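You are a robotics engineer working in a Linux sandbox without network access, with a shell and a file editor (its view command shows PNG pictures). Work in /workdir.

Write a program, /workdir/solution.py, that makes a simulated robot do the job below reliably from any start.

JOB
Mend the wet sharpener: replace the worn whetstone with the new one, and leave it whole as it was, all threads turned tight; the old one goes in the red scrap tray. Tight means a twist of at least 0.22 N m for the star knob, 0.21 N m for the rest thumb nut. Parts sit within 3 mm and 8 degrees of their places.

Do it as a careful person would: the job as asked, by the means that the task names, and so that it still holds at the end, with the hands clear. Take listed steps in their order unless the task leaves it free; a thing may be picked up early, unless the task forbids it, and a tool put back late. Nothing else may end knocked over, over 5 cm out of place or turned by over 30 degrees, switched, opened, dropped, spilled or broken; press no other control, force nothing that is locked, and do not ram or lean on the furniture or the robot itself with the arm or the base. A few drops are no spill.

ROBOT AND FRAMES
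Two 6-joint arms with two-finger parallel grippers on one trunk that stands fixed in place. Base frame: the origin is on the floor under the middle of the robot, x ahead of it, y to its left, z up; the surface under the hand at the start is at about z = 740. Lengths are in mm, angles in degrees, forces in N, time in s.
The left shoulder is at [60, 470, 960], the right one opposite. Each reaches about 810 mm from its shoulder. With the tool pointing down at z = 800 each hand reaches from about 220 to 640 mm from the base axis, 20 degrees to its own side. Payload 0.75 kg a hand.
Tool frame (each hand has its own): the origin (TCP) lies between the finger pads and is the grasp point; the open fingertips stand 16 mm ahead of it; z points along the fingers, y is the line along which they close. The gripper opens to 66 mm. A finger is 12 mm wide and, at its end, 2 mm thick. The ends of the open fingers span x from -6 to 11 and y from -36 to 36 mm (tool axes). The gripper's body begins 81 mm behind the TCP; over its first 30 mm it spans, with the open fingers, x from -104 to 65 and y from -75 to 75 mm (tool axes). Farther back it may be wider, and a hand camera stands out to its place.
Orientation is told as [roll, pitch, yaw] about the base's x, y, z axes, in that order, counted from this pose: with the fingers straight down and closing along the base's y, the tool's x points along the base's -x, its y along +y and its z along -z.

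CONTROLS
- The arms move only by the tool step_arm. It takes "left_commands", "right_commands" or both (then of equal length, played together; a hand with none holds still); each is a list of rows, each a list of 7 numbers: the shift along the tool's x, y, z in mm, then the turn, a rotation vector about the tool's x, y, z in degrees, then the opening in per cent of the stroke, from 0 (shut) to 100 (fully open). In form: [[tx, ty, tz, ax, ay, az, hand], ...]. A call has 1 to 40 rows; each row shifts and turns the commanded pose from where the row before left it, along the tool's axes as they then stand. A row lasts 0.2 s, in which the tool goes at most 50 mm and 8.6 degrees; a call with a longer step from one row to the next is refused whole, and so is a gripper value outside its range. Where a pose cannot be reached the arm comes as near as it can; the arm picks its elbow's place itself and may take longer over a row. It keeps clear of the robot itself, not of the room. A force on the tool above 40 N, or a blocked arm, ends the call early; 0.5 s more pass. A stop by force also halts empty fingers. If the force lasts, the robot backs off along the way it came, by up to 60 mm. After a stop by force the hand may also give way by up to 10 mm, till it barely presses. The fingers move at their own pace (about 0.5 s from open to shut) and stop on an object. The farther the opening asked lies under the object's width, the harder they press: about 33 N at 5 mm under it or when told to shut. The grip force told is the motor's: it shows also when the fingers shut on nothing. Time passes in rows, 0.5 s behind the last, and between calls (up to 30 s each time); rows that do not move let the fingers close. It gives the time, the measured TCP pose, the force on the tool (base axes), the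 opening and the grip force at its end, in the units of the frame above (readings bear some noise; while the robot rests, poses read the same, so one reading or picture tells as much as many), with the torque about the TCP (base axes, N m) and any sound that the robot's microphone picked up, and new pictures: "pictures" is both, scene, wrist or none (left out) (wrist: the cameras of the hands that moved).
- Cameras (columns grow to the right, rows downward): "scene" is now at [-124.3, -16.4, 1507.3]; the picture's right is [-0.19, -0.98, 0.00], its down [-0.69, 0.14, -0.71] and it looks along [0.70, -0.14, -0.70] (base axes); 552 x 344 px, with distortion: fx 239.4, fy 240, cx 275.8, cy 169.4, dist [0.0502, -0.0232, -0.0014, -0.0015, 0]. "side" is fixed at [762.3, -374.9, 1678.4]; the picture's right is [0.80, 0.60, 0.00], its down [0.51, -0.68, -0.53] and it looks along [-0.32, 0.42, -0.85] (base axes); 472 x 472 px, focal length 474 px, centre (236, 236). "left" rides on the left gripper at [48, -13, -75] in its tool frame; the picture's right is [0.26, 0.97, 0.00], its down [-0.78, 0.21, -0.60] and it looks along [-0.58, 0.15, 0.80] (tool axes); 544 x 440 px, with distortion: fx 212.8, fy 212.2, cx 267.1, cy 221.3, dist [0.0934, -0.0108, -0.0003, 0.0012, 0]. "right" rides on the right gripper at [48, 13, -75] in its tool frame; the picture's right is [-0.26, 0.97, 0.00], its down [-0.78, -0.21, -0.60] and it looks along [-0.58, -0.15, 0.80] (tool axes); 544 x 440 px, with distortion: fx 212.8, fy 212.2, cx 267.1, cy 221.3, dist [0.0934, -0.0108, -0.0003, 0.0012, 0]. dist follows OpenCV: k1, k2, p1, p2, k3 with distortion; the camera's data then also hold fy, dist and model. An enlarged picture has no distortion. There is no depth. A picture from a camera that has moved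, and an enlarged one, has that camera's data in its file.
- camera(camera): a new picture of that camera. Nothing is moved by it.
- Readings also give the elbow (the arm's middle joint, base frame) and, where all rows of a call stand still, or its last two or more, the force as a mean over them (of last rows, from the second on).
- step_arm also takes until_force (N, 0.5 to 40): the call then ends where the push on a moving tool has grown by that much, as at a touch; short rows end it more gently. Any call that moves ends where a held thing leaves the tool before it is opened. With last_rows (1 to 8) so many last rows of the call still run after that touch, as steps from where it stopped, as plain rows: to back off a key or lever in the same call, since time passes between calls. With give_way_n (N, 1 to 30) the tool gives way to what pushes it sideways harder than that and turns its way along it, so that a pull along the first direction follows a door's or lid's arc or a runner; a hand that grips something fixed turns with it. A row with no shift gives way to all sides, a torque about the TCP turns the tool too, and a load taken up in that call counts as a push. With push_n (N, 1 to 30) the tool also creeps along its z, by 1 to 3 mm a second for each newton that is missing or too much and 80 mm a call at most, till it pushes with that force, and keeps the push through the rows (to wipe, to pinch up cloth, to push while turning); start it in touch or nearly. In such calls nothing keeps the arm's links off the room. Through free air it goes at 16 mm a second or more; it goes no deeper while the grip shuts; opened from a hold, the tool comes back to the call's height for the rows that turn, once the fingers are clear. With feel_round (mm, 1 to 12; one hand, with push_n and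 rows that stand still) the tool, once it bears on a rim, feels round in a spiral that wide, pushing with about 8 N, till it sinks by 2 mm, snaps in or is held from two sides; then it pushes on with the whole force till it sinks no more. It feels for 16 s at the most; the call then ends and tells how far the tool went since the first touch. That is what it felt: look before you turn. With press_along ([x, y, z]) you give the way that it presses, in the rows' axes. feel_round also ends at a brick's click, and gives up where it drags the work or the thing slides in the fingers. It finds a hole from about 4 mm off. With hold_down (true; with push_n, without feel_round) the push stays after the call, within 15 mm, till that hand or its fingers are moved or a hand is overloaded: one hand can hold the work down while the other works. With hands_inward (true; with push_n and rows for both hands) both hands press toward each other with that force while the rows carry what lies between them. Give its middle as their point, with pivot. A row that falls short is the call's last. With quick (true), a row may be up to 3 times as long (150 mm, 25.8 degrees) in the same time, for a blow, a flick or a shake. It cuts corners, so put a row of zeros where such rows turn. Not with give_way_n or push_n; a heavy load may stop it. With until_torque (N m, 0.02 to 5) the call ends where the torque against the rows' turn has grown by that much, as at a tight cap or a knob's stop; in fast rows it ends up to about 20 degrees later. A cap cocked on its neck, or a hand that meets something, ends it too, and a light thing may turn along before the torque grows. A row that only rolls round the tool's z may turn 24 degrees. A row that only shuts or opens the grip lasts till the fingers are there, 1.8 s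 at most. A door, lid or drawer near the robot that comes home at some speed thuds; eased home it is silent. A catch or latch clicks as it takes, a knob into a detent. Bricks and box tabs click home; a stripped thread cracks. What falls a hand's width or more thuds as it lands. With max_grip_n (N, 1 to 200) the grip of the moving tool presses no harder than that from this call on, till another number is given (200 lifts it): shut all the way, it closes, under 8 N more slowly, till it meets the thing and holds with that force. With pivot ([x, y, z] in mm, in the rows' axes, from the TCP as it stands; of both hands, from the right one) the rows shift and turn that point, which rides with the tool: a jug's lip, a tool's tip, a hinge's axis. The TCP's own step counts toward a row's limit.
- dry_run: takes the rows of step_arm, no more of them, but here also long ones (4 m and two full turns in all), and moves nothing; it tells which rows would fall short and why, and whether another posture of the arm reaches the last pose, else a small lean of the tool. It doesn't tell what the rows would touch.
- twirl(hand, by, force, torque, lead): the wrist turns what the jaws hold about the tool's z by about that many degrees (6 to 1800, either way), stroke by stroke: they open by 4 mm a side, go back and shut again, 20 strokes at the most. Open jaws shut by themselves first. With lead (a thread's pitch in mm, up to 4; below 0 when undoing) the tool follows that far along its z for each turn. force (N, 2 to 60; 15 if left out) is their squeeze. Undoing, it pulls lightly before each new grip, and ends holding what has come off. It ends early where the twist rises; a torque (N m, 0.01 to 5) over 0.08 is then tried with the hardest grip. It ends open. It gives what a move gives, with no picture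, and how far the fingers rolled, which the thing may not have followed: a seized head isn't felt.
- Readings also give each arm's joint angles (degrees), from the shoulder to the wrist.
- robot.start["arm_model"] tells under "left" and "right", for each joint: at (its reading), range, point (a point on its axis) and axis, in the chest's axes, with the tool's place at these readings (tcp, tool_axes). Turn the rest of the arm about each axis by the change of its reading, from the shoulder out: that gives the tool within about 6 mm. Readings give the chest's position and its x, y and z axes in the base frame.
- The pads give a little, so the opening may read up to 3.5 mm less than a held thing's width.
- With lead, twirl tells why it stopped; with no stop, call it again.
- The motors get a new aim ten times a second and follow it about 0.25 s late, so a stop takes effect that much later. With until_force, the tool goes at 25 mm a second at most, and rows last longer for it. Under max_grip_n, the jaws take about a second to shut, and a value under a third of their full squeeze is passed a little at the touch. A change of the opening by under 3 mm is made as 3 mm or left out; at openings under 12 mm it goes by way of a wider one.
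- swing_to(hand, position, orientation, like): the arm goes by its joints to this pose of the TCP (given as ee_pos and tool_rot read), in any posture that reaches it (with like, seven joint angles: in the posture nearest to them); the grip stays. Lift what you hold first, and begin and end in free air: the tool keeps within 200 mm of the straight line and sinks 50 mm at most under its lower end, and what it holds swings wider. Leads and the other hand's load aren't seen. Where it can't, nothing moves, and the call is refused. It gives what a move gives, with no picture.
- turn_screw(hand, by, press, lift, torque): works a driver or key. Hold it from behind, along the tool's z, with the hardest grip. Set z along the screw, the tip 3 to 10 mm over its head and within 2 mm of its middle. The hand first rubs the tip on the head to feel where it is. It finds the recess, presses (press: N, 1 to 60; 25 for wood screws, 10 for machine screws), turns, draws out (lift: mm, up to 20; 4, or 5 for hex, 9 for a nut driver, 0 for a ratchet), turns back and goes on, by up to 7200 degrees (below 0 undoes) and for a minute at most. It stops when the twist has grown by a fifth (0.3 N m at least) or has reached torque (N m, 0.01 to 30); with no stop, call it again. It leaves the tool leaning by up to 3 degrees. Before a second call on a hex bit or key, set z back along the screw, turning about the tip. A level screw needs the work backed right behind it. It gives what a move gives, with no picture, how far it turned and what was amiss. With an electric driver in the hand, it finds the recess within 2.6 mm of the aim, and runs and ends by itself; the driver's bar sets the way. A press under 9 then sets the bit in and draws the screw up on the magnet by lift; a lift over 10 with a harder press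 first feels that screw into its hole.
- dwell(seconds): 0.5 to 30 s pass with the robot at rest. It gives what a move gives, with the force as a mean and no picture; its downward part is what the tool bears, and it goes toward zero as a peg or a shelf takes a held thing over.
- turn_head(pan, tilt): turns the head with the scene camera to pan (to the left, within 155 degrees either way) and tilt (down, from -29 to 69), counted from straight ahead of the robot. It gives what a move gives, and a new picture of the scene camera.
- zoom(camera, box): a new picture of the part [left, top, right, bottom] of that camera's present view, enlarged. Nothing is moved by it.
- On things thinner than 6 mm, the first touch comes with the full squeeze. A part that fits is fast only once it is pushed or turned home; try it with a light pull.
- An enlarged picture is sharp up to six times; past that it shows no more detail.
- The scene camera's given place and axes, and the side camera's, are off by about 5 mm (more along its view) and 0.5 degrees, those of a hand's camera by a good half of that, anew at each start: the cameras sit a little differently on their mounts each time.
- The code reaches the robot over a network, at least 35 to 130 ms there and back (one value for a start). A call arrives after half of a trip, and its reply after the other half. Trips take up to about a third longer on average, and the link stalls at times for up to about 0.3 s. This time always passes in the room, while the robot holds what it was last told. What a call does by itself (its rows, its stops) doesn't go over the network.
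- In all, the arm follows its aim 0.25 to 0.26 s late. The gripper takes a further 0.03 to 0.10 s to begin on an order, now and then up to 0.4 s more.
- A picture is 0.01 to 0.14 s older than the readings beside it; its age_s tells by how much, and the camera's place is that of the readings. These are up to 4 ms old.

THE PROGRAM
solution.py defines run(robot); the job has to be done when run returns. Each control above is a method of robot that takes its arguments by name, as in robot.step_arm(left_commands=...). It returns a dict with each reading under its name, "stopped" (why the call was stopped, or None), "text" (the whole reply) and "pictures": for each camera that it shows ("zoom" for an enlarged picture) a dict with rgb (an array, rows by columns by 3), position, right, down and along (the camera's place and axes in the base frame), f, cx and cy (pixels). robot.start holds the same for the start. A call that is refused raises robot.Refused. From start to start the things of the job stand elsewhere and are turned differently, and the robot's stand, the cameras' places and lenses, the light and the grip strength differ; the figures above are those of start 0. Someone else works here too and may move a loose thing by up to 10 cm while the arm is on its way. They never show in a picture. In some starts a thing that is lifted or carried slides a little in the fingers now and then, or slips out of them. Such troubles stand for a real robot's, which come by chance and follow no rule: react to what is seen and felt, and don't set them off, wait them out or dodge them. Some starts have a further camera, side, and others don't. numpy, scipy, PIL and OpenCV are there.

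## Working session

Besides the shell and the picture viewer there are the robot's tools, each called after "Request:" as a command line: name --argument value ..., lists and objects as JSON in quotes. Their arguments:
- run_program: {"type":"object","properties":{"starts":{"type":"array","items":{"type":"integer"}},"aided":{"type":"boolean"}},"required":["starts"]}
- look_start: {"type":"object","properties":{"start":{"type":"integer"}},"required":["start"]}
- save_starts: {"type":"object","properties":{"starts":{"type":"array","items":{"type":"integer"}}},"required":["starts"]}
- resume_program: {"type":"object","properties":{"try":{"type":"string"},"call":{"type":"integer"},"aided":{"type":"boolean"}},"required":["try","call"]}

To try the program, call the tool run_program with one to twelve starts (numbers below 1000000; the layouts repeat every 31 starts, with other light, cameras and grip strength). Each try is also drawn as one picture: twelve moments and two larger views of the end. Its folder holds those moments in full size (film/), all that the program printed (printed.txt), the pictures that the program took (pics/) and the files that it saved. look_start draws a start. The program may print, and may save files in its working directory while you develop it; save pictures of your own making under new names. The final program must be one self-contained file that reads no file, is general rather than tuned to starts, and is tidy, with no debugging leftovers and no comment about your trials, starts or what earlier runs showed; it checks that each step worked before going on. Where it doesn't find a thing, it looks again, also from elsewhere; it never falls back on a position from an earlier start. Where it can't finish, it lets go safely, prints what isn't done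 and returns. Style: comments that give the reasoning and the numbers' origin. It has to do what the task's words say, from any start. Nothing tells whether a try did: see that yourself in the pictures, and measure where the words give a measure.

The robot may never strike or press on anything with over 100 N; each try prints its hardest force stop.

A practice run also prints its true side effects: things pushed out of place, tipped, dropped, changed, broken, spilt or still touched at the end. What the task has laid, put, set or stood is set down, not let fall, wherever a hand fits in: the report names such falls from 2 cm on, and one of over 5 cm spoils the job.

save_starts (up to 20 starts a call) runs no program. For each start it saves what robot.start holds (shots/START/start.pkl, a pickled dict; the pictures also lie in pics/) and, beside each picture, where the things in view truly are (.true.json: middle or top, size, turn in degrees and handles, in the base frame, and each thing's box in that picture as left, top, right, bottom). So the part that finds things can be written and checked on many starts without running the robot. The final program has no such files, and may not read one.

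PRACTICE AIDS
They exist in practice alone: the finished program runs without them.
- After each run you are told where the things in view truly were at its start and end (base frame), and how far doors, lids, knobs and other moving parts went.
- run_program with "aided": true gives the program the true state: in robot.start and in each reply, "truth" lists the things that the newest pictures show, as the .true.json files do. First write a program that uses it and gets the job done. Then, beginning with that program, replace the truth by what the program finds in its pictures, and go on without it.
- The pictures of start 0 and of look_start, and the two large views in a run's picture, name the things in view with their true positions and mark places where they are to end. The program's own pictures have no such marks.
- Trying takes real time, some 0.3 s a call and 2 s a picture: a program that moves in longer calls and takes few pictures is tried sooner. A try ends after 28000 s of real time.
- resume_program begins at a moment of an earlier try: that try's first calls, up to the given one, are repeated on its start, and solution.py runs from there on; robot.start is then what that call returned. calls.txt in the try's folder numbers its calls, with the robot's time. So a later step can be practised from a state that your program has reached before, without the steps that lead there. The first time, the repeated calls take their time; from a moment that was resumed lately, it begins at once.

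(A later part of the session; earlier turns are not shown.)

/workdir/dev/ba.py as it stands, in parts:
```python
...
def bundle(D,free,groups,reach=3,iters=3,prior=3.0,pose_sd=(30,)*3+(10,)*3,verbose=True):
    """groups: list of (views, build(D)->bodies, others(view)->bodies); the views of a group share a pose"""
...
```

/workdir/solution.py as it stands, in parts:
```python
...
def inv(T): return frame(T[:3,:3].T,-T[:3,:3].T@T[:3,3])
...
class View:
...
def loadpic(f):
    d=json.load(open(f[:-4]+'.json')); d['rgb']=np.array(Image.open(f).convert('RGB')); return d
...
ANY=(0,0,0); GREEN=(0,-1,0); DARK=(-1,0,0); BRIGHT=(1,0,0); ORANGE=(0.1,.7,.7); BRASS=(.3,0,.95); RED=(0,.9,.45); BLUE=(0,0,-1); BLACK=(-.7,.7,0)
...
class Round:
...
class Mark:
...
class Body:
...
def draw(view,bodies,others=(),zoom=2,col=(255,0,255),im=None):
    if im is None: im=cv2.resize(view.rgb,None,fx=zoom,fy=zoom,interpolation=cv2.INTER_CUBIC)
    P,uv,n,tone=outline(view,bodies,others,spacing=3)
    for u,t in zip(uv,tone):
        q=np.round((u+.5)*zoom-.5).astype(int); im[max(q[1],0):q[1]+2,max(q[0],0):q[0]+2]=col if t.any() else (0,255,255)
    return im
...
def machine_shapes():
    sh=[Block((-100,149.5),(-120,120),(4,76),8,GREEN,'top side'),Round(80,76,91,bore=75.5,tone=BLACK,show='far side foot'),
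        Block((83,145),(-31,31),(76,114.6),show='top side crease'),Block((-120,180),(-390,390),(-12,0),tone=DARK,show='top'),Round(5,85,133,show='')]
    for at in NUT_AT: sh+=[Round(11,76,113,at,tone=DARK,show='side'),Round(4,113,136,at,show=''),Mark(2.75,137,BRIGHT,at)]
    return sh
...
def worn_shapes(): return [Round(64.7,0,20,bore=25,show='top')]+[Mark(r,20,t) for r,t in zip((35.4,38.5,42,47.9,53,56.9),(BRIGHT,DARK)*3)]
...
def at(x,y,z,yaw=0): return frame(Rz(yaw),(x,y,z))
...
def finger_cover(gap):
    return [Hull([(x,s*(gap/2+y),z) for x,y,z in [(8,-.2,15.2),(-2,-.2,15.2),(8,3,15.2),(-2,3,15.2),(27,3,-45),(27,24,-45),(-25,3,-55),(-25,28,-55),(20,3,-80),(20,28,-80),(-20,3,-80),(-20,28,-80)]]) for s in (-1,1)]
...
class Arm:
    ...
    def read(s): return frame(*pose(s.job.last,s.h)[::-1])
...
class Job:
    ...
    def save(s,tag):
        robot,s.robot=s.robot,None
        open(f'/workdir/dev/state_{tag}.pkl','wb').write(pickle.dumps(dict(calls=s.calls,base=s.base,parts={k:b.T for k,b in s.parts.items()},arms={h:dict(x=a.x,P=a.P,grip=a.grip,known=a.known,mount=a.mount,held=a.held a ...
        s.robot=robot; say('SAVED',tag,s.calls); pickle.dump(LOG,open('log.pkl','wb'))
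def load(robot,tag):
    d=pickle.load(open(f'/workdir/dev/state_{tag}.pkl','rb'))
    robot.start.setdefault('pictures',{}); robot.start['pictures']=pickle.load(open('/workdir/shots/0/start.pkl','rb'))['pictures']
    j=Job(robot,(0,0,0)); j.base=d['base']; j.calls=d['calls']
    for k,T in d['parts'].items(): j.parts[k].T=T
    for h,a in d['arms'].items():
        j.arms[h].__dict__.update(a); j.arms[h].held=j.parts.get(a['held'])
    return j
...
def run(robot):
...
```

```bash
cd /workdir; cat dev/arm1.py
```

```text
# ---------------- model
NUT_AT=[(-47,95),(-47,-95)]
def machine_shapes():
    sh=[Block((-100,149.5),(-120,120),(4,76),8,GREEN,'top side'),Round(80,76,91,bore=75.5,tone=BLACK,show='far side foot'),
        Block((83,145),(-31,31),(76,114.6),show='top side crease'),Block((-120,180),(-390,390),(-12,0),tone=DARK,show='top'),Round(5,85,133,show='')]
    for at in NUT_AT: sh+=[Round(11,76,113,at,tone=DARK,show='side'),Round(4,113,136,at,show=''),Mark(2.75,137,BRIGHT,at)]
    return sh
def nut_shapes(): return [Round(13.4,0,16,bore=4.5,tone=BRASS,show='far side'),Mark(4.5,16,DARK)]
def knob_shapes(): return [Round(15,7,21,show=''),Round(9,0,7,show='')]
def flange_shapes(): return [Round(28.8,0,4,tone=BRIGHT,show='far'),Round(12,4,14,bore=6,show='')]
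def rest_shapes(): return [Block((-12.7,12.7),(-109.6,109.6),(0,8),tone=BRIGHT,show='top foot'),Block((-3,3),(-60,60),(8,19.5),show='top crease')]
def feeder_shapes(): return [Block((-25,25),(-25,25),(0,64.2),4,show='top side'),Round(16.5,64.2,72.3,tone=BLUE,show='far side foot'),Block((-69,-25),(-3.5,3.5),(12,32),show='')]
def worn_shapes(): return [Round(64.7,0,20,bore=25,show='top')]+[Mark(r,20,t) for r,t in zip((35.4,38.5,42,47.9,53,56.9),(BRIGHT,DARK)*3)]
def new_shapes(): return [Round(64.7,0,20,bore=25,tone=ORANGE,show='top side foot bore floor')]
def tray_shapes(): return [Block((-93,93),(-93,93),(0,22),3.7,RED,'top')]
def at(x,y,z,yaw=0): return frame(Rz(yaw),(x,y,z))
def finger_shapes(gap):
    sh=[]
    for s in (-1,1):
        V=lambda x,y,z:np.array([x,s*(gap/2+y),z])
        A,B,A1,B1=V(7.9,-.2,15.2),V(-1.5,-.2,15.2),V(7.9,2.85,15.2),V(-1.5,2.85,15.2)
        A2,B2,C,C2=V(21.3,4.3,-31.7),V(-18,4.3,-31.7),V(17.6,22.6,-31.7),V(-18,22.6,-31.7)
        sh.append(Hull([A,B,A1,B1,A2,B2,C,C2],[(A,B),(B,B2),(A1,A1+.6*(C-A1))]))
    return sh
def finger_cover(gap):
    return [Hull([(x,s*(gap/2+y),z) for x,y,z in [(8,-.2,15.2),(-2,-.2,15.2),(8,3,15.2),(-2,3,15.2),(27,3,-45),(27,24,-45),(-25,3,-55),(-25,28,-55),(20,3,-80),(20,28,-80),(-20,3,-80),(-20,28,-80)]]) for s in (-1,1)]
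def fit_body(view,body,others,spread,reaches=(8,4,3),about=(0,0,0)):
    T0=body.T.copy(); H0=np.diag(1/np.square(spread)) if np.ndim(spread)==1 else np.linalg.inv(spread)
    for reach in reaches:
        P,uv,n,tone=outline(view,[body],others,margin=.5)
        if len(P)<6: return 0,0,H0
        a,w=peaks(*contrast(view,uv,n,tone,reach)); piv=apply(body.T,about)
        x,H,hit=settle(sway(view,P,n,piv),a,w,np.geomspace(reach/2,.7,7),H0,-H0@offset(body.T,T0,about))
        body.T=shifted(body.T,x,piv)
    return hit.mean(),hit.sum(),H
def search_shift(view,body,others,grid,blur):
    P,uv,n,tone=outline(view,[body],others,spacing=5)
    S=score(view,gradients(view,blur),view.project(P+grid[:,None]),n,tone)
    body.T=frame(None,grid[S.argmax()])@body.T
    return S.max()
def lattice(*axes): return np.stack(np.meshgrid(*axes,indexing='ij'),-1).reshape(-1,len(axes))
# ---------------- arm
REACH=596
LOG=[]; VERB=0; import time
def say(*a): print(*[np.round(x,2) if isinstance(x,(np.ndarray,float)) else x for x in a],flush=True)
class Arm:
    def __init__(s,job,h):
        s.job,s.h=job,h; s.x=np.zeros(18); s.grip=100; s.held=None; s.known=False
        s.P=np.diag(np.square([1,1,1,2,2,2, 3,3,3,.5,.5,.5, 8,8,8,.3,.3,1.]))
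        r=job.last; s.mount=inv(s.read())@View(r['pictures'][h]).T
    def read(s): return frame(*pose(s.job.last,s.h)[::-1])
    def fk(s,q): return frame(*fk(s.h,q)[::-1])
    def base(s,x): return shifted(s.job.base,x[12:],np.zeros(3))
    def tool(s,x=None):
        x=s.x if x is None else x; q=qread(s.job.last,s.h)
        return s.base(x)@s.fk(q+x[:6])@inv(s.fk(q))@s.read()
    def eye(s,x): return shifted(s.mount,x[6:12],s.mount[:3,3])
    def camera(s,x): return s.tool(x)@s.eye(x)
    def joints(s,T):
        B=inv(s.base(s.x))@T; return ik(s.h,B[:3,3],B[:3,:3])-s.x[:6]
    def shoulder(s): return apply(s.base(s.x),(60,470*SIDE[s.h],960))
    def stretch(s,T): return np.linalg.norm(apply(T,(0,0,-L3))-s.shoulder())
    def gap(s): return s.job.last[s.h+'_finger_gap']
    def slope(s,predict):
        T=predict(s.x); return np.array([offset(predict(s.x+e),T)/.01 for e in .01*np.eye(18)]).T
    def learn(s,predict,T,C):
        x0=s.x.copy()
        for _ in range(2):
            J=s.slope(predict); K=s.P@J.T@np.linalg.inv(J@s.P@J.T+C)
            s.x=x0+K@(offset(T,predict(s.x))+J@(s.x-x0))
        s.P=s.P-K@J@s.P
    def rows(s,path,step=30,ang=6):
        T=s.tool(); A=s.fk(s.joints(T)); rows=[]
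        for G in path:
            B=s.fk(s.joints(G)); rows+=rows_between(A[:3,3],A[:3,:3],B[:3,3],B[:3,:3],s.grip,step,ang); A=B
        return rows
    def send(s,rows,**kw):
        for i in range(0,len(rows),40): r=s.job.do('step_arm',**{s.h+'_commands':rows[i:i+40]},**kw)
        return r
    def go(s,*path,step=30,ang=6,**kw): return s.send(s.rows(path,step,ang),**kw)
    def servo(s,G,side=1.,up=1.5,ang=.8,tries=8,about=(0,0,0)):
        for i in range(tries):
            e=offset(G,s.tool(),about)
            if np.hypot(*e[:2])<side and abs(e[2])<up and np.linalg.norm(e[3:])<ang: break
            r=s.go(G,step=10)
            if VERB: say('     ',e,qread(r,s.h)-s.joints(G),r[s.h+'_wrist_force'],'short' in r['text'])
        e=offset(G,s.tool(),about); say('  servo',i,e); return e
    def jaws(s,gap,**kw):
        s.grip=float(np.clip(gap/.66,0,100)); return s.send([[0]*6+[s.grip]],**kw)
    def see_fingers(s,pic):
        v=View(pic); v.T=s.eye(s.x); f=Body(finger_shapes(s.gap())); g=np.arange(-9,9.1,1.5)
        search_shift(v,f,[],lattice(g,g,g),1.5); v.T=inv(f.T)@v.T; f.T=np.eye(4)
        q,n,H=fit_camera(v,[f],lambda T:[],(3,3,3,.02,.02,.02),(4,3))
        say('  fingers',q,n,offset(v.T,s.mount))
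        # the tips fix the camera's place only together with its aim
        tip=lambda x:frame(None,apply(inv(s.eye(x)),(3,0,0)))
        if q>.5: s.learn(tip,frame(None,apply(inv(v.T),(3,0,0))),np.diag(np.square([.2,.2,.3,1,1,1])))
    def look(s,skip=()):
        job=s.job; pic=s.send([[0]*6+[s.grip]],pictures='wrist')['pictures'][s.h]; v=View(pic)
        if not s.known: s.see_fingers(pic)
        s.P=s.P+np.diag(np.square([.03]*6+[0]*6+[.15]*3+[0]*3))
        v.T=s.camera(s.x); T0=v.T.copy(); cover=finger_cover(s.gap()); E=inv(s.eye(s.x))
        def riders(T): return [Body(cover,T@E)]+([Body(s.held.shapes,T@E@s.inhand)] if s.held else [])
        bodies=[job.machine]+[b for b in job.parts.values() if b is not s.held and b not in skip]
        if not s.known: search_camera(v,bodies,riders,7,1)
        sd=np.array([8,8,8,2,2,2.]) if not s.known else np.array([3,3,3,1,1,1.])
        q,n,H=fit_camera(v,bodies,riders,sd,(8,4,3) if not s.known else (6,3))
        if q>.4: s.learn(s.camera,v.T,np.linalg.inv(H)+np.diag(np.square([.15]*3+[.04]*3))); s.known=True
        say('  look',job.calls,q,n,'innov',offset(v.T,T0),'left',offset(v.T,s.camera(s.x)))
        s.riders=riders(v.T); s.bodies=bodies
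        LOG.append(dict(call=job.calls,h=s.h,pic=pic,T=v.T.copy(),tool=v.T@E,gap=s.gap(),truth=job.last.get('truth'),parts={k:b.T.copy() for k,b in job.parts.items()},held=s.held and s.held.name,inhand=s.held and s.inhand))
        return v
    def lean(s,G,about=(0,0,0),reach=REACH):
        p=apply(G,about); axis=unit(np.cross(EZ,s.shoulder()-p))
        for a in np.arange(0,60,.5):
            T=shifted(G,np.r_[0,0,0,axis*a],p)
            if s.stretch(T)<reach: break
        return T
def down(p,yaw=0,pitch=0): return frame(Rz(yaw)@Ry(-pitch)@R0,p)
def up(T,dz): return frame(None,(0,0,dz))@T
class Job:
    def __init__(s,robot,spindle):
        s.robot=robot; s.last=robot.start; s.calls=0; s.base=inv(at(*spindle))
        s.machine=Body(machine_shapes()); s.parts={}
        for name,sh,T in (('feeder',feeder_shapes(),at(114,0,103)),('nutL',nut_shapes(),at(-47,95,121)),('nutR',nut_shapes(),at(-47,-95,121)),('rest',rest_shapes(),at(-47,0,113)),('knob',knob_shapes(),at(0,0,119)),
                          ('flange',flange_shapes(),at(0,0,105)),('worn',worn_shapes(),at(0,0,85)),('new',new_shapes(),at(85,275,12)),('tray',tray_shapes(),at(70,-275,0))):
            b=s.parts[name]=Body(sh,T); b.home=T.copy(); b.name=name
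        s.arms={h:Arm(s,h) for h in SIDE}
    def do(s,name,**kw):
        r=getattr(s.robot,name)(**kw); s.last={**s.last,**r}; s.calls+=1
        if r['stopped']: say('  STOPPED',s.calls,r['stopped'])
        return r
    def tell(s,h):
        r=s.last; t=[l for l in r["text"].split("\n") if "joints allow" not in l and not l.startswith(('left_','right_','chest','head','time_s','truth'))]
        say('  TEXT',s.calls,' | '.join(t)[:600],'F',r[h+'_wrist_force'],r[h+'_ft_torque'],'gap',r[h+'_finger_gap'],r[h+'_grasp_force'],'tool',offset(s.arms[h].tool(),frame(R0)))
    def truth(s,*names):
        r=s.do('camera',camera='side')
        for t in r['truth']:
            if any(n in t['name'] for n in names) and 'centre' in t: say('  TRUE',t['name'],apply(s.base,t['centre']),t['yaw'],t['tilt'],np.array(t['foot_top_z'])-752)
    def save(s,tag):
        robot,s.robot=s.robot,None
        open(f'/workdir/dev/state_{tag}.pkl','wb').write(pickle.dumps(dict(calls=s.calls,base=s.base,parts={k:b.T for k,b in s.parts.items()},arms={h:dict(x=a.x,P=a.P,grip=a.grip,known=a.known,mount=a.mount,held=a.held and a.held.name,inhand=getattr(a,'inhand',None)) for h,a in s.arms.items()})))
        s.robot=robot; say('SAVED',tag,s.calls); pickle.dump(LOG,open('log.pkl','wb'))
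def load(robot,tag):
    d=pickle.load(open(f'/workdir/dev/state_{tag}.pkl','rb'))
    robot.start.setdefault('pictures',{}); robot.start['pictures']=pickle.load(open('/workdir/shots/0/start.pkl','rb'))['pictures']
    j=Job(robot,(0,0,0)); j.base=d['base']; j.calls=d['calls']
    for k,T in d['parts'].items(): j.parts[k].T=T
    for h,a in d['arms'].items():
        j.arms[h].__dict__.update(a); j.arms[h].held=j.parts.get(a['held'])
    return j
def rolls(by,grip,step=24):
    n=int(np.ceil(abs(by)/step)); return [[0,0,0,0,0,float(by/n),grip]]*n
def still(grip,n=1): return [[0,0,0,0,0,0,grip]]*n
def roll_at(a): return -SIDE[a.h]*qread(a.job.last,a.h)[5]
def see_held(a,v,spread=(2,.5,2,3,.5,1)):
    E=v.T@inv(a.eye(a.x)); b=Body(a.held.shapes,E@a.inhand); A=np.kron(np.eye(2),E[:3,:3])
    q,n,H=fit_body(v,b,a.riders[:1],A@np.diag(np.square(spread))@A.T,(6,3))
    new=inv(E)@b.T; say('  held',q,n,offset(new,a.inhand),'at',offset(b.T,np.eye(4))); a.inhand=new
def circle(a,r,n=8,sink=0):
    R=a.tool()[:3,:3]; t=np.arange(n+1)*2*np.pi/n; P=np.vstack([[0,0,0],np.stack([r*np.cos(t),r*np.sin(t),-sink*t/t[-1]],1),[0,0,-sink]])
    return [[*map(float,R.T@d),0,0,0,a.grip] for d in np.diff(P,axis=0)]
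def approach(a,G,side=1.,height=1.5,tries=4,about=(0,0,0),rise=14,swing=5,step=2.5):
    out=unit((G[:3,3]-a.shoulder())*[1,1,0]); back=rise*EZ+swing*np.cross(EZ,out)
    B=frame(None,back)@G
    a.go(B)
    a.go(G,step=step); errs=[]
    for i in range(tries):
        e=offset(G,a.tool(),about); errs.append(e[:3].round(1))
        if np.hypot(*e[:2])<side and abs(e[2])<height and np.linalg.norm(e[3:])<1.2: break
        A,C=a.fk(a.joints(B)),a.fk(a.joints(G))
        a.send(a.rows([B])+still(a.grip)+rows_between(A[:3,3],A[:3,:3],C[:3,3],C[:3,:3],a.grip,step,6))
    e=offset(G,a.tool(),about); say('  approach',*errs,e); return e
def qrows(a,qs):
    A=a.fk(a.joints(a.tool())); rows=[]
    for q in qs:
        B=a.fk(q); rows+=rows_between(A[:3,3],A[:3,:3],B[:3,3],B[:3,:3],a.grip,48,8.4); A=B
    return rows
def glide(a,A,B,step=30,ang=6):
    qa,qb=a.joints(a.lean(A)),a.joints(a.lean(B))
    n=int(np.ceil(max(np.linalg.norm(B[:3,3]-A[:3,3])/step,np.abs(qb-qa)[3:].max()/ang,1))); qs=[]
    for t in np.arange(1,n+1)/n:
        z=unit(A[:3,2]*(1-t)+B[:3,2]*t); y=unit(np.cross(z,EX))
        q=a.joints(a.lean(frame(np.stack([np.cross(y,z),y,z],1),A[:3,3]*(1-t)+B[:3,3]*t)))
        q[5]=qa[5]*(1-t)+qb[5]*t; qs.append(q)
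    return qs
def travel(a,G,height):
    A=a.tool(); pts=[A,up(A,max(0,height-A[2,3])),up(G,max(0,height-G[2,3])),G]; qs=[]
    for i,(p,q) in enumerate(zip(pts,pts[1:])):
        if np.abs(p-q).max()>1e-6: qs+=glide(a,p,q,30 if i==1 else 20)
    a.send(qrows(a,qs))
def take(a,part,G,gap,lift,height=200):
    a.grip=gap/.66; travel(a,up(G,30),height); a.look()
    approach(a,G,swing=3); a.look(); a.jaws(0); a.job.tell(a.h)
    a.held=part; a.inhand=inv(a.tool())@part.T
    a.go(a.lean(up(G,lift)),step=5); a.job.tell(a.h); v=a.look()
def park(a,T,gap,height=200):
    D=T@inv(a.inhand); travel(a,up(D,22),height); a.look()
    approach(a,up(D,5),2,2,tries=2); e=offset(D,a.tool()); a.go(up(a.tool(),e[2]-2),step=1.5); a.job.tell(a.h)
    p=a.held; p.T=a.tool()@a.inhand; p.T[2,3]=T[2,3]; a.held=None; a.jaws(gap); a.go(up(a.tool(),45),step=10); a.look()
def level(a,p):
    T=a.tool(); e=p-T[:3,3]; return [[*map(float,T[:3,:3].T@np.clip(e,-4,4)),0,0,0,a.grip]]
def unscrew(a,part,G,gap,strokes,span=320):
    a.grip=O=gap/.66; travel(a,up(G,30),200); a.look(); approach(a,G,swing=3); a.look(); p=G[:3,3]
    a.send(level(a,a.tool()[:3,3]+[0,0,3])+rolls(span/2-roll_at(a),O))
    for i in range(strokes):
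        say('  off',p-a.tool()[:3,3]); a.send(level(a,p)+still(0)); r=a.job.last; g=r[a.h+'_finger_gap']
        r=a.send(rolls(-span,0)+still(0)+still(O)+rolls(span,O)); say('  stroke',g)
        if part.name=='knob': a.job.truth('knob')
def wait(a):
    a.grip=100; travel(a,a.base(a.x)@down((260,540*SIDE[a.h],1040)),220)
def rise(a,z,about=(0,0,0),step=4):
    G=a.tool(); G=up(G,z-apply(G,about)[2])
    for i in range(5):
        if apply(a.tool(),about)[2]>z-4: break
        a.go(a.lean(G,about,600),step=step)
    say('  rise',i,offset(G,a.tool(),about),a.job.last[a.h+'_wrist_force'],a.gap())
def take(a,part,G,gap,lift,height=200):
    a.grip=gap/.66; travel(a,up(G,30),height); a.look()
    approach(a,G,swing=3); a.look(); a.jaws(0); a.job.tell(a.h)
    a.held=part; a.inhand=inv(a.tool())@part.T
    rise(a,part.T[2,3]+lift,a.inhand[:3,3]); v=a.look()
def wall(yaw,pitch,side,z=15):
    R=Rz(yaw)@Ry(-pitch)@R0
    return frame(R,side*45*R[:,1]+z*EZ-R@(3,0,11))
```

View /workdir/start0/pics/000_side.png

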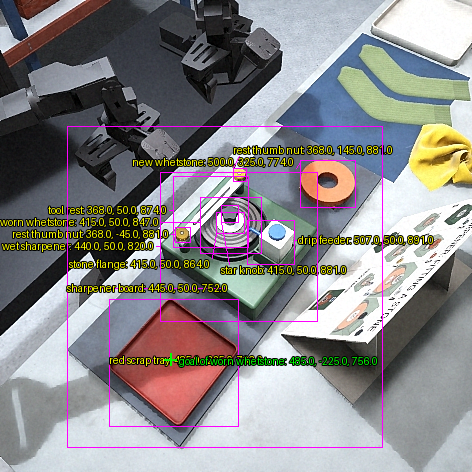

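```bash
cd /workdir; cat dev/e9.py; cat runs/020_start0/printed.txt | tail -80; ls runs/020_start0 runs/020_start0/pics | head -80; cat sheet.py mont.py
```

```text
def run(robot):
    j=load(robot,'knob2'); a=j.arms['left']; b=j.arms['right']; P=j.parts; t=time.time()
    P['new'].T=at(85,284,12); P['rest'].T=at(-32,210,0,90)
    a.send(rolls(-144-50,a.grip)); P['knob'].T=at(0,0,126)
    take(a,P['knob'],down((0,0,148),0),52,25); j.truth('knob'); park(a,at(50,372,0),52); j.truth('knob')
    travel(a,down((-20,0,185),0),200); a.look(); j.do('zoom',camera='left',box=[200,60,400,220])
    take(a,P['flange'],down((0,0,127),0),42,42); j.truth('flange'); park(a,at(140,360,0),42); j.truth('flange')
    travel(a,a.lean(down((-30,0,185),0,15)),200); a.look(); j.do('zoom',camera='left',box=[170,60,400,240]); wait(a); j.save('stone')
    S=P['worn']; G=S.T@wall(-34,0,-1); say(G[:3,3],b.stretch(G))
    take(b,S,G,46,62); j.truth('worn'); j.save('stone2')
    travel(b,up(at(70,-275,4)@inv(b.inhand),30),190); b.look(); j.truth('worn'); park(b,at(70,-275,4),50,60); j.truth('worn'); wait(b)
    for p,y,pt in (((-20,10,190),0,10),((10,30,170),-50,10),((0,0,170),40,10)):
        travel(a,a.lean(down(p,y,pt)),190); a.look()
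    j.save('stone3')
  look 194 0.9 941 innov [ 0.29 -0.48 -0.07  0.07  0.11  0.02] left [ 0.2  -0.2   0.02  0.04  0.07  0.01]
  approach [-0.5 -0.5  0.8] [-0.55 -0.54  0.76  0.29  0.22  0.4 ]
  look 197 0.91 920 innov [ 0.29 -0.08 -0.15  0.04  0.09  0.01] left [ 0.16 -0.07  0.02  0.02  0.06  0.  ]
  TEXT 198  F [3.5, -6.0, 1.1] [0.02, -0.01, 0.01] gap 32.4 32.9 tool [  0.72   0.47 146.96  -0.48  -0.29  -0.39]
  rise 2 [ 0.53 -0.65 -2.28 -0.23 -0.18 -0.02] [0.0, -0.3, -1.6] 32.4
  look 201 0.93 736 innov [ 0.46 -0.18  0.53  0.05  0.11  0.03] left [ 0.33 -0.13  0.18  0.05  0.11  0.01]
  TRUE star knob [  0.   1. 165.] 34.0 0 [155. 176.]
  look 204 0.95 95 innov [-0.39 -0.97  0.5   0.58  0.35  0.03] left [ 0.34 -1.1   0.51  0.49  0.3   0.08]
  approach [-1.  -2.1  0.8] [ 0.3 -2.8  0.6] [ 0.63 -0.13  0.75  0.08 -0.06 -0.27]
  TEXT 209  F [-2.8, 1.9, 6.4] [-0.13, 0.04, -0.02] gap 32.4 33.1 tool [ 50.89 373.71  21.05  -0.48  -0.33  -0.05]
  look 212 0.57 92 innov [-2.01  1.8  -3.56 -0.24 -1.02 -0.32] left [-1.66  0.94 -2.48 -0.37 -1.04 -0.16]
  TRUE star knob [ 50. 374.  10.] 34.0 0 [ 0. 21.]
  look 215 0.93 960 innov [-0.29 -0.5   1.08 -0.06  0.03  0.09] left [ 0.02 -0.18  0.14  0.02  0.03  0.05]
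  look 218 0.92 941 innov [ 0.39 -0.24  0.22 -0.02  0.07  0.03] left [ 0.21 -0.1   0.08  0.    0.07  0.02]
  approach [-0.1 -0.6  1.2] [-0.11 -0.57  1.22  0.08  0.06  0.06]
  look 221 0.94 952 innov [ 0.15 -0.3  -0.21  0.11  0.09 -0.  ] left [ 0.12 -0.16  0.01  0.06  0.05  0.  ]
  TEXT 222  F [-2.2, 1.7, 1.6] [0.02, -0.05, 0.04] gap 25.1 33.4 tool [ -0.24   0.58 125.32   0.08   0.18  -0.17]
  rise 2 [ 0.79 -1.85  1.46 -0.66 -0.55  0.05] [0.4, -1.1, -2.9] 25.1
  look 225 0.9 674 innov [ 0.14 -0.52  0.29  0.08 -0.02  0.12] left [ 0.06 -0.3   0.04  0.07  0.    0.07]
  TRUE stone flange [ -1.   3. 153.] -91.0 1 [146. 161.]
  look 228 0.85 87 innov [-2.89  3.49  0.08 -0.13 -0.36  0.85] left [-1.82  1.09 -0.14 -0.22 -0.33  0.8 ]
  approach [ 1.7 -2.9  1.7] [1.9 0.3 1.8] [ 1.86  0.27  1.82 -0.19 -0.39  0.11]
  TEXT 232  F [-3.2, 0.8, 2.4] [0.02, -0.01, 0.03] gap 25.1 32.8 tool [139.   359.99  21.9    0.26   0.26  -0.2 ]
  look 235 0.4 50 innov [-2.43 -1.07 -2.36 -0.26 -1.27  0.84] left [-2.43 -1.07 -2.36 -0.26 -1.27  0.84]
  TRUE stone flange [140. 358.   7.] -95.0 0 [ 0. 14.]
  look 238 0.87 848 innov [-0.83 -2.1  -0.58  0.24  0.05  0.07] left [-0.01 -0.72 -0.16  0.16  0.    0.09]
SAVED stone 240
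[-22.68 -38.98 111.  ] 587.21
  look 242 0.91 768 innov [-0.96 -0.42 -0.81 -0.16 -0.08 -0.2 ] left [-0.19  0.11 -0.1  -0.04 -0.08 -0.1 ]
  approach [ 0.8 -0.7  1.9] [ 0.7 -1.7 -5.9] [ 1.8 -1.3 -2.9] [ 0.5 -2.7 -8.9] [ 0.18  0.33  2.1   0.17  0.05 -0.04]
  look 249 0.89 736 innov [ 1.51  1.06  0.3  -0.16  0.36 -0.02] left [ 0.5   0.43  0.15 -0.11  0.21  0.03]
  TEXT 250  F [2.0, 2.9, 5.5] [-0.18, 0.18, 0.01] gap 38.9 33.2 tool [-21.94 -38.64 108.57  -0.03   0.3  -33.84]
  STOPPED 251 stopped in row 9 (right hand): the held thing left the tool; the commanded pose is now the measured one
  rise 2 [ 0.34  1.76 -1.2  -0.36  0.36  0.07] [-3.4, -4.0, -0.4] 0.0
  look 253 0.95 166 innov [-1.16 -0.56 -0.    0.14 -0.08  0.05] left [-0.5  -0.66 -0.06  0.11 -0.09 -0.02]
  TRUE worn whetstone [ -7. -10.  99.] -91.0 6 [ 80. 118.]
SAVED stone2 254
  look 256 0.56 37 innov [ 1.44  2.69 -1.81 -0.94 -0.04  0.58] left [ 0.05  2.35 -1.35 -0.84  0.    0.49]
  TRUE worn whetstone [ -7. -10.  99.] -91.0 6 [ 80. 118.]
  look 259 0.94 61 innov [ 1.39  3.66  0.56 -0.86 -0.04  0.39] left [ 0.42  3.62  0.66 -0.78  0.03  0.34]
  approach [ 0.8 -1.3 -1.1] [ 0.81 -1.28 -1.13  0.01 -0.04  0.08]
  TEXT 262  F [-1.0, 0.4, 0.9] [-0.07, 0.03, -0.03] gap 0.0 24.6 tool [  47.64 -312.31   25.79   -0.02    0.44  -33.91]
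  look 265 0.19 133 innov [-0.6   3.46 -1.6  -1.14 -0.11  0.29] left [-0.6   3.46 -1.6  -1.14 -0.11  0.29]
  TRUE worn whetstone [ -7. -10.  99.] -91.0 6 [ 80. 118.]
  look 269 0.73 316 innov [ 0.21 -0.51  0.75 -0.01  0.05  0.13] left [ 0.18 -0.36  0.3   0.03  0.06  0.09]
  look 271 0.74 295 innov [-0.2   0.71  0.61 -0.05  0.03 -0.01] left [-0.06  0.29  0.11 -0.03  0.02 -0.01]
  look 273 0.83 366 innov [-0.78 -0.41 -0.23  0.01 -0.29 -0.18] left [-0.57 -0.12 -0.28  0.04 -0.18 -0.08]
SAVED stone3 273
runs/020_start0:
calls.txt
film
film.png
log.pkl
pics
printed.txt
solution.py

runs/020_start0/pics:
231_left.json
231_left.png
234_left.json
234_left.png
237_left.json
237_left.png
242_left.json
242_left.png
243_side.json
243_side.png
245_left.json
245_left.png
253_left.json
253_left.png
254_side.json
254_side.png
257_left.json
257_left.png
258_zoom.json
258_zoom.png
260_left.json
260_left.png
263_left.json
263_left.png
267_left.json
267_left.png
268_side.json
268_side.png
270_left.json
270_left.png
278_left.json
278_left.png
279_side.json
279_side.png
281_left.json
281_left.png
282_zoom.json
282_zoom.png
285_right.json
285_right.png
293_right.json
293_right.png
297_right.json
297_right.png
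298_side.json
298_side.png
300_right.json
300_right.png
301_side.json
301_side.png
303_right.json
303_right.png
310_right.json
310_right.png
311_side.json
311_side.png
314_left.json
314_left.png
316_left.json
316_left.png
318_left.json
318_left.png
import sys,pickle,numpy as np
from PIL import Image,ImageDraw
L=pickle.load(open(sys.argv[1],'rb')); want=[int(x) for x in sys.argv[2:]]
if not want: print([(l['call'],l['held']) for l in L]); sys.exit()
ims=[l for l in L if l['call'] in want]; W=Image.new('RGB',(544*3,440*((len(ims)+2)//3)))
for i,l in enumerate(ims):
    im=Image.fromarray(l['pic']['rgb']); ImageDraw.Draw(im).text((4,4),str(l['call']),fill=(255,255,0)); W.paste(im,(i%3*544,i//3*440))
W.save('v/a.png')
import sys
from PIL import Image, ImageDraw
def mont(files,out,cols=3,scale=1.0):
    ims=[Image.open(f).convert('RGB') for f in files]
    w=max(i.width for i in ims);h=max(i.height for i in ims)
    w=int(w*scale);h=int(h*scale)
    rows=(len(ims)+cols-1)//cols
    M=Image.new('RGB',(w*cols,h*rows))
    for k,i in enumerate(ims):
        i=i.resize((int(i.width*scale),int(i.height*scale)),Image.LANCZOS)
        ImageDraw.Draw(i).text((3,3),files[k][-40:],fill=(255,255,0))
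        M.paste(i,((k%cols)*w,(k//cols)*h))
    M.save(out)
if __name__=='__main__':
    mont(sys.argv[4:],sys.argv[1],int(sys.argv[2]),float(sys.argv[3]))
```

```bash
cd /workdir; python3 mont.py v/a.png 3 1 runs/020_start0/pics/{282_zoom,285_right,293_right,297_right,298_side,314_left}.png; grep -n "" runs/020_start0/calls.txt | sed -n 280,302p | cut -c1-250
```

```text
(no output)
```

View /workdir/v/a.png

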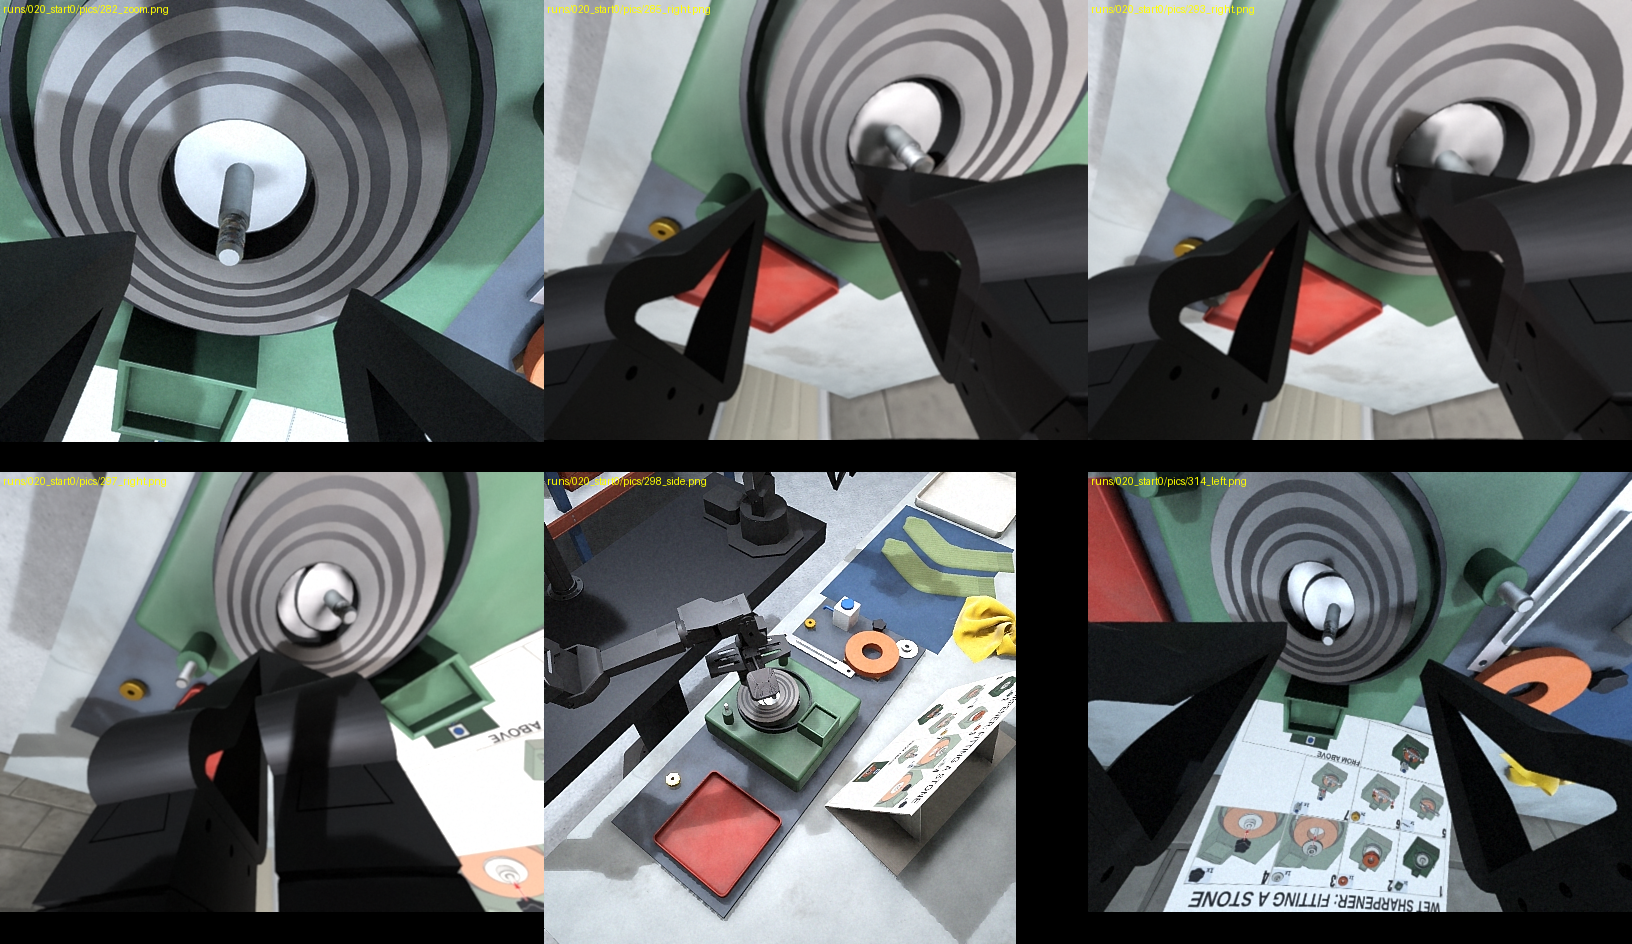

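```bash
cd /workdir; cat dev/ba.py dev/model0.py dev/t1.py; python3 sheet.py runs/020_start0/log.pkl; cat runs/020_start0/pics/282_zoom.json; head -c 1500 runs/020_start0/calls.txt; wc runs/020_start0/calls.txt
```

```text
def raw(view,bodies,steps=None,spacing=4.0):
    eye=view.T[:3,3]; rows=[]; new=[]; i=0
    for b in bodies:
        e=apply(inv(b.T),eye); R=b.T[:3,:3]
        for sh in b.shapes:
            if steps is None:
                mid=sh.points.mean(0) if isinstance(sh,Hull) else (sh.lo+sh.hi)/2 if isinstance(sh,Block) else sh.at+getattr(sh,'z1',0)*EZ
                step=spacing*np.linalg.norm(e-mid)/view.f[0]
            else: step=steps[i]
            i+=1; new.append(step)
            for E in sh.edges(e,step): rows.append(apply(b.T,E[:,:3]))
    return np.vstack(rows),new
from scipy.spatial import cKDTree
def bundle(D,free,groups,reach=3,iters=3,prior=3.0,pose_sd=(30,)*3+(10,)*3,verbose=True):
    """groups: list of (views, build(D)->bodies, others(view)->bodies); the views of a group share a pose"""
    D=dict(D); D0=dict(D); m=len(free)
    for it in range(iters):
        blocks=[]
        for views,build,others in groups:
            B=build(D); Js=[];ats=[];ws=[];Ds=[]
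            Bs=[build({**D,k:D[k]+1e-4}) for k in free]
            piv=views[0].T[:3,3].copy()
            for v in views:
                P,uv,n,tone=outline(v,B,others(v))
                if len(P)==0: continue
                A,steps=raw(v,B); idx=cKDTree(A).query(P)[1]
                rr=int(round(reach*max(1,(v.f[0]/np.linalg.norm(P-piv,axis=1).mean())/1.2)))
                at,w=peaks(*contrast(v,uv,n,tone,rr))
                JD=np.zeros((len(P),m))
                for j,Bk in enumerate(Bs):
                    A2,_=raw(v,Bk,steps)
                    if A2.shape==A.shape: JD[:,j]=np.clip(((v.project(A2[idx])-uv)*n).sum(1)/1e-4,-30,30)
                sc=reach/rr
                Js.append(-sway(v,P,n,piv)*sc);ats.append(at*sc);ws.append(w);Ds.append(JD*sc)
            blocks.append([np.vstack(Js),np.vstack(Ds),np.vstack(ats),np.vstack(ws),np.zeros(6),piv])
        y=np.zeros(m)
        for sigma in np.geomspace(reach/2,.5,10):
            H=np.eye(m)/prior**2; g=np.array([D0[k]-D[k] for k in free])/prior**2; keep=[]
            for J,JD,at,wt,x,_ in blocks:
                r=at-(J@x+JD@y)[:,None]; w=wt*np.exp(-.5*(r/sigma)**2); w=w/(w.sum(1,keepdims=True)+.15)/(4*sigma**2)
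                W=w.sum(1); b=(w*at).sum(1)
                Ai=np.linalg.inv((J.T*W)@J+np.diag(1/np.square(pose_sd))); C=(J.T*W)@JD
                H+=(JD.T*W)@JD-C.T@Ai@C; g+=JD.T@b-C.T@Ai@(J.T@b); keep.append((Ai,C,J.T@b))
            y=np.linalg.solve(H,g)
            for bl,(Ai,C,gb) in zip(blocks,keep): bl[4]=Ai@(gb-C@y)
        for k,d in zip(free,y): D[k]+=d
        for (views,_,_),bl in zip(groups,blocks):
            for v in views: v.T=shifted(v.T,bl[4],bl[5])
        res=np.concatenate([np.where(bl[3]>.3,np.abs(bl[2]-(bl[0]@bl[4]+bl[1]@y)[:,None]),9).min(1) for bl in blocks])
        if verbose: print('it',it,'median',np.median(res).round(3),'inl',(res<1).mean().round(3),'maxstep',np.abs(y).max().round(2),flush=True)
    sd=np.sqrt(np.diag(np.linalg.inv(H)))
    if verbose: print(', '.join(f'{k}={D[k]:.2f}({s:.2f})' for k,s in zip(free,sd)))
    return D
D=dict(bx0=-100,bx1=150,by=120,bz0=4,bz1=70,bs=6,rr=78,ri=75,rz=88,pr=10,sx=114,sw=30,sz=115,si=27,
 st=65,g1=35,g2=38.5,g3=43,g4=48,g5=54,g6=57.5,fr=29,fz=108,hr=12,nr=14,nz=137,n1=4.7,n2=3.3,sz2=137,bw=13,bl=110,bz=121,ribl=60,ribw=3,ribz=132,ribx=0,
 tw=25,tz=168,ts=3,cr=17,cz=176,tx=70,ty=-275,th=92.5,tzz=22,tss=2,nx=85,ny=275,nb=24,ox0=-120,ox1=180,oy=390,px=-47,py=95,tc=114)
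def model(D):
    d=type('D',(),D)
    mach=[Block((d.bx0,d.bx1),(-d.by,d.by),(d.bz0,d.bz1),d.bs,GREEN,'top side'),
      Round(d.rr,d.bz1,d.rz,bore=d.ri,tone=BLACK,show='far side foot'),
      Round(d.pr,d.bz1,113,(d.px,d.py),tone=DARK,show='side'),Round(d.pr,d.bz1,113,(d.px,-d.py),tone=DARK,show='side'),
      Block((d.sx-d.sw,d.sx+d.sw),(-d.sw,d.sw),(d.bz1,d.sz),show='top side crease'),
      Round(d.st,85,105,show='top')]+[Mark(r,105,t) for r,t in zip((d.g1,d.g2,d.g3,d.g4,d.g5,d.g6),(BRIGHT,DARK)*3)]
    mach+=[Round(d.fr,105,d.fz,tone=BRIGHT,show='far'),Round(d.hr,d.fz,119,show=''),Round(17,119,140,show=''),
      Block((d.px-d.bw,d.px+d.bw),(-d.bl,d.bl),(113,d.bz),tone=BRIGHT,show='top foot'),Block((d.px+d.ribx-d.ribw,d.px+d.ribx+d.ribw),(-d.ribl,d.ribl),(d.bz,d.ribz),show='top crease'),
      Block((d.tc-d.tw,d.tc+d.tw),(-d.tw,d.tw),(103,d.tz),d.ts,show='top side'),Round(d.cr,d.tz,d.cz,(d.tc,0),tone=BLUE,show='far side foot'),
      Block((45,90),(-3.5,3.5),(115,135),show='')]
    for s in (-1,1): mach+=[Round(d.nr,121,d.nz,(d.px,s*d.py),tone=BRASS,show='far side'),Mark(d.n1,d.nz,DARK,(d.px,s*d.py)),Mark(d.n2,d.sz2,BRIGHT,(d.px,s*d.py))]
    mach+=[Block((d.tx-d.th,d.tx+d.th),(d.ty-d.th,d.ty+d.th),(0,d.tzz),d.tss,RED,'top'),Round(d.st,12,32,(d.nx,d.ny),bore=d.nb,tone=ORANGE,show='top side foot bore floor'),
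      Block((d.ox0,d.ox1),(-d.oy,d.oy),(-12,0),tone=DARK,show='top')]
    return Body(mach)
def fingers(T,gap):
    sh=[]
    for s in (-1,1):
        g=gap/2
        sh.append(Hull([(x,s*(g+y),z) for x,y,z in [(6,0,16),(-6,0,16),(6,2,16),(-6,2,16),(26,3,-45),(26,22,-45),(-25,3,-55),(-25,24,-55),(20,3,-80),(20,26,-80),(-20,3,-80),(-20,26,-80)]]))
    return Body(sh,T)
exec(open('solution.py').read().split('def run(')[0])
base=inv(at(415,50,752))
sh=dict(feeder=feeder_shapes,nutL=nut_shapes,nutR=nut_shapes,rest=rest_shapes,knob=knob_shapes,flange=flange_shapes,worn=worn_shapes,new=new_shapes,tray=tray_shapes)
for drop in ((),('rest',),('rest','feeder','new'),('worn','flange'),('board',),('body',)):
  out=[]
  for L in pickle.load(open(f'runs/014_start0/log.pkl','rb')):
    v=View(L['pic']); v.T=L['T'].copy()
    tr=[apply(base,t['centre'])-[0,0,8] for t in L['truth'] if 'nut' in t['name'] and t['centre'][1]>100]
    M=machine_shapes(); occ=[]
    if 'board' in drop: M.pop(3)
    if 'body' in drop: occ=[Body([M.pop(0)])]
    B=[Body(M)]+[Body(sh[k](),T) for k,T in L['parts'].items() if k!=L['held'] and k not in drop]
    occ+=[Body(sh[k](),T) for k,T in L['parts'].items() if k in drop]
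    cover=Body(finger_cover(L['gap']),L['tool'])
    q,n,H=fit_camera(v,B,lambda T:[cover,Body([Round(16,-1,17)],at(*tr[0]))]+occ,(3,3,3,1,1,1),(4,3))
    b2=Body(nut_shapes(),at(*tr[0])); q2,n2,_=fit_body(v,b2,[cover],(3,3,3,.1,.1,.1))
    out.append(np.r_[b2.T[:3,3]-tr[0],offset(v.T,L['T']),n,np.sqrt(np.diag(np.linalg.inv(H)))[:3]])
  print(drop,np.mean(out,0))
print([ (t['name'],t['centre'],t['box'],t['tilt']) for t in L['truth'] if 'nut' in t['name'] or 'rest' in t['name']], L['pic']['age_s'])
N,_=around(14.3,.5); P=np.vstack([N+[0,0,z] for z in (0,15)])*[14.3,14.3,1]; uv=v.project(apply(b2.T,P)); print(uv.min(0),uv.max(0))
[(194, None), (197, None), (201, 'knob'), (204, 'knob'), (212, None), (215, None), (218, None), (221, None), (225, 'flange'), (228, 'flange'), (235, None), (238, None), (242, None), (249, None), (253, 'worn'), (256, 'worn'), (259, 'worn'), (265, None), (269, None), (271, None), (273, None)]
{"position": [317.0, 43.6, 1008.0], "right": [-0.2285, 0.9705, -0.0775], "down": [0.6066, 0.2041, 0.7683], "along": [0.7614, 0.1286, -0.6353], "f": 517.3, "cx": 231.9, "cy": 385.6, "age_s": 0.053}1 2.1 s step_arm
2 3.9 s step_arm
3 4.7 s step_arm
4 6.9 s step_arm
5 7.7 s step_arm
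6 9.8 s step_arm
7 10.6 s step_arm
8 11.7 s step_arm
9 12.5 s step_arm
10 13.3 s step_arm
11 14.2 s step_arm
12 15.0 s step_arm
13 15.8 s step_arm
14 16.6 s step_arm
15 17.4 s step_arm
16 18.2 s step_arm
17 19.1 s step_arm
18 20.6 s step_arm
19 22.9 s step_arm
20 23.7 s step_arm
21 23.8 s camera
22 28.4 s step_arm
23 29.6 s step_arm
24 30.5 s step_arm
25 31.3 s step_arm
26 33.3 s step_arm
27 34.8 s step_arm
28 36.8 s step_arm
29 36.9 s camera
30 37.9 s step_arm
31 40.7 s step_arm
32 41.5 s step_arm
33 43.0 s step_arm
34 43.8 s step_arm
35 44.6 s step_arm
36 46.8 s step_arm
37 47.6 s step_arm
38 48.5 s step_arm
39 50.3 s step_arm
40 52.5 s step_arm
41 54.7 s step_arm
42 56.9 s step_arm
43 57.8 s step_arm
44 60.8 s step_arm
45 62.0 s step_arm
46 68.8 s step_arm
47 70.5 s step_arm
48 77.3 s step_arm
49 79.1 s step_arm
50 85.9 s step_arm
51 87.6 s step_arm
52 94.2 s step_arm
53 95.9 s step_arm
54 102.7 s step_arm
55 103.9 s step_arm
56 111.1 s step_arm
57 112.4 s step_arm
58 119.2 s step_arm
59 121.6 s step_arm
60 123.4 s step_arm
61 124.2 s step_arm
62 125.1 s step_arm
63 126.9 s step_arm
64 129.1 s step_arm
65 131.3 s step_arm
66 132.1 s step_arm
67 133.2 s step_arm
68 134.8 s step_arm
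69 135.6 s step_arm
70 139.9 s step_arm
71 140.7 s step_arm
72 141.6 s step_arm
73 143.6 s step_arm
74 145.8 s step_arm
75 147.4 s step_arm
76 149.3 s step_arm
77 150.9 s step_arm
78 151.7 s step_arm
79 155.9 s s 273 1092 5514 runs/020_start0/calls.txt
```

```bash
cd /workdir; cat > dev/t2.py <<'E'
exec(open('solution.py').read().split('def run(')[0]); exec(open('dev/ba.py').read())
L={l['call']:l for f in ('020',) for l in pickle.load(open(f'runs/{f}_start0/log.pkl','rb'))}
def view(l): v=View(l['pic']); v.T=l['T'].copy(); return v
def zoomview(f,l):
    v=View(loadpic(f)); w=View(l['pic']); v.T=l['T']@inv(w.T)@v.T; return v
D=dict(br=23,bz=91,sr=4,sz=135,tr=2.8,bore=25,pr=30,sx=0,sy=0)
def build(D,stone=True):
    M=machine_shapes(); M[4]=Round(D['sr'],D['bz'],D['sz']-1,tone=ANY,show='side')
    M+=[Mark(D['tr'],D['sz'],BRIGHT),Round(D['br'],85,D['bz'],tone=BRIGHT,show='top')]
    if stone:
        W=worn_shapes(); W[0]=Round(64.7,0,20,bore=D['bore'],show='top bore'); return [Body(M),Body(W,at(D['sx'],D['sy'],85))]
    return [Body(M)]
oth=lambda l:(lambda v:[Body(finger_cover(l['gap']),l['tool'])])
G=[([view(L[238]),zoomview('runs/020_start0/pics/282_zoom.png',L[238])],build,oth(L[238]))]+[([view(L[c])],build,oth(L[c])) for c in (242,249)]
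for bz in (89,92,95):
    D['bz']=bz
    D2=bundle(D,list(D),G,reach=5,iters=4)
ims=[draw(v,build(D2),g[2](v),zoom=2)[:880,:1088] for g in G for v in g[0]]
W=Image.new('RGB',(2176,1760))
for i,im in enumerate(ims): W.paste(Image.fromarray(im),(i%2*1088,i//2*880))
W.resize((1632,1320)).save('v/a.png')
E
python3 dev/t2.py
```

```text
it 0 median 0.19 inl 0.897 maxstep 2.16
it 1 median 0.192 inl 0.895 maxstep 0.34
it 2 median 0.193 inl 0.898 maxstep 0.08
it 3 median 0.193 inl 0.897 maxstep 0.02
br=22.53(0.06), bz=91.38(0.22), sr=4.85(0.07), sz=133.80(0.30), tr=3.02(0.16), bore=25.94(0.04), pr=30.00(3.00), sx=-0.19(0.05), sy=0.07(0.04)
it 0 median 0.19 inl 0.897 maxstep 1.15
it 1 median 0.192 inl 0.898 maxstep 0.35
it 2 median 0.194 inl 0.896 maxstep 0.13
it 3 median 0.195 inl 0.897 maxstep 0.04
br=22.52(0.06), bz=91.42(0.22), sr=4.85(0.07), sz=133.81(0.30), tr=3.02(0.16), bore=25.94(0.04), pr=30.00(3.00), sx=-0.19(0.05), sy=0.07(0.04)
it 0 median 0.192 inl 0.896 maxstep 3.54
it 1 median 0.195 inl 0.895 maxstep 0.46
it 2 median 0.196 inl 0.897 maxstep 0.09
it 3 median 0.196 inl 0.897 maxstep 0.01
br=22.51(0.06), bz=91.45(0.22), sr=4.85(0.07), sz=133.81(0.30), tr=3.02(0.16), bore=25.94(0.04), pr=30.00(3.00), sx=-0.18(0.05), sy=0.07(0.04)
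```

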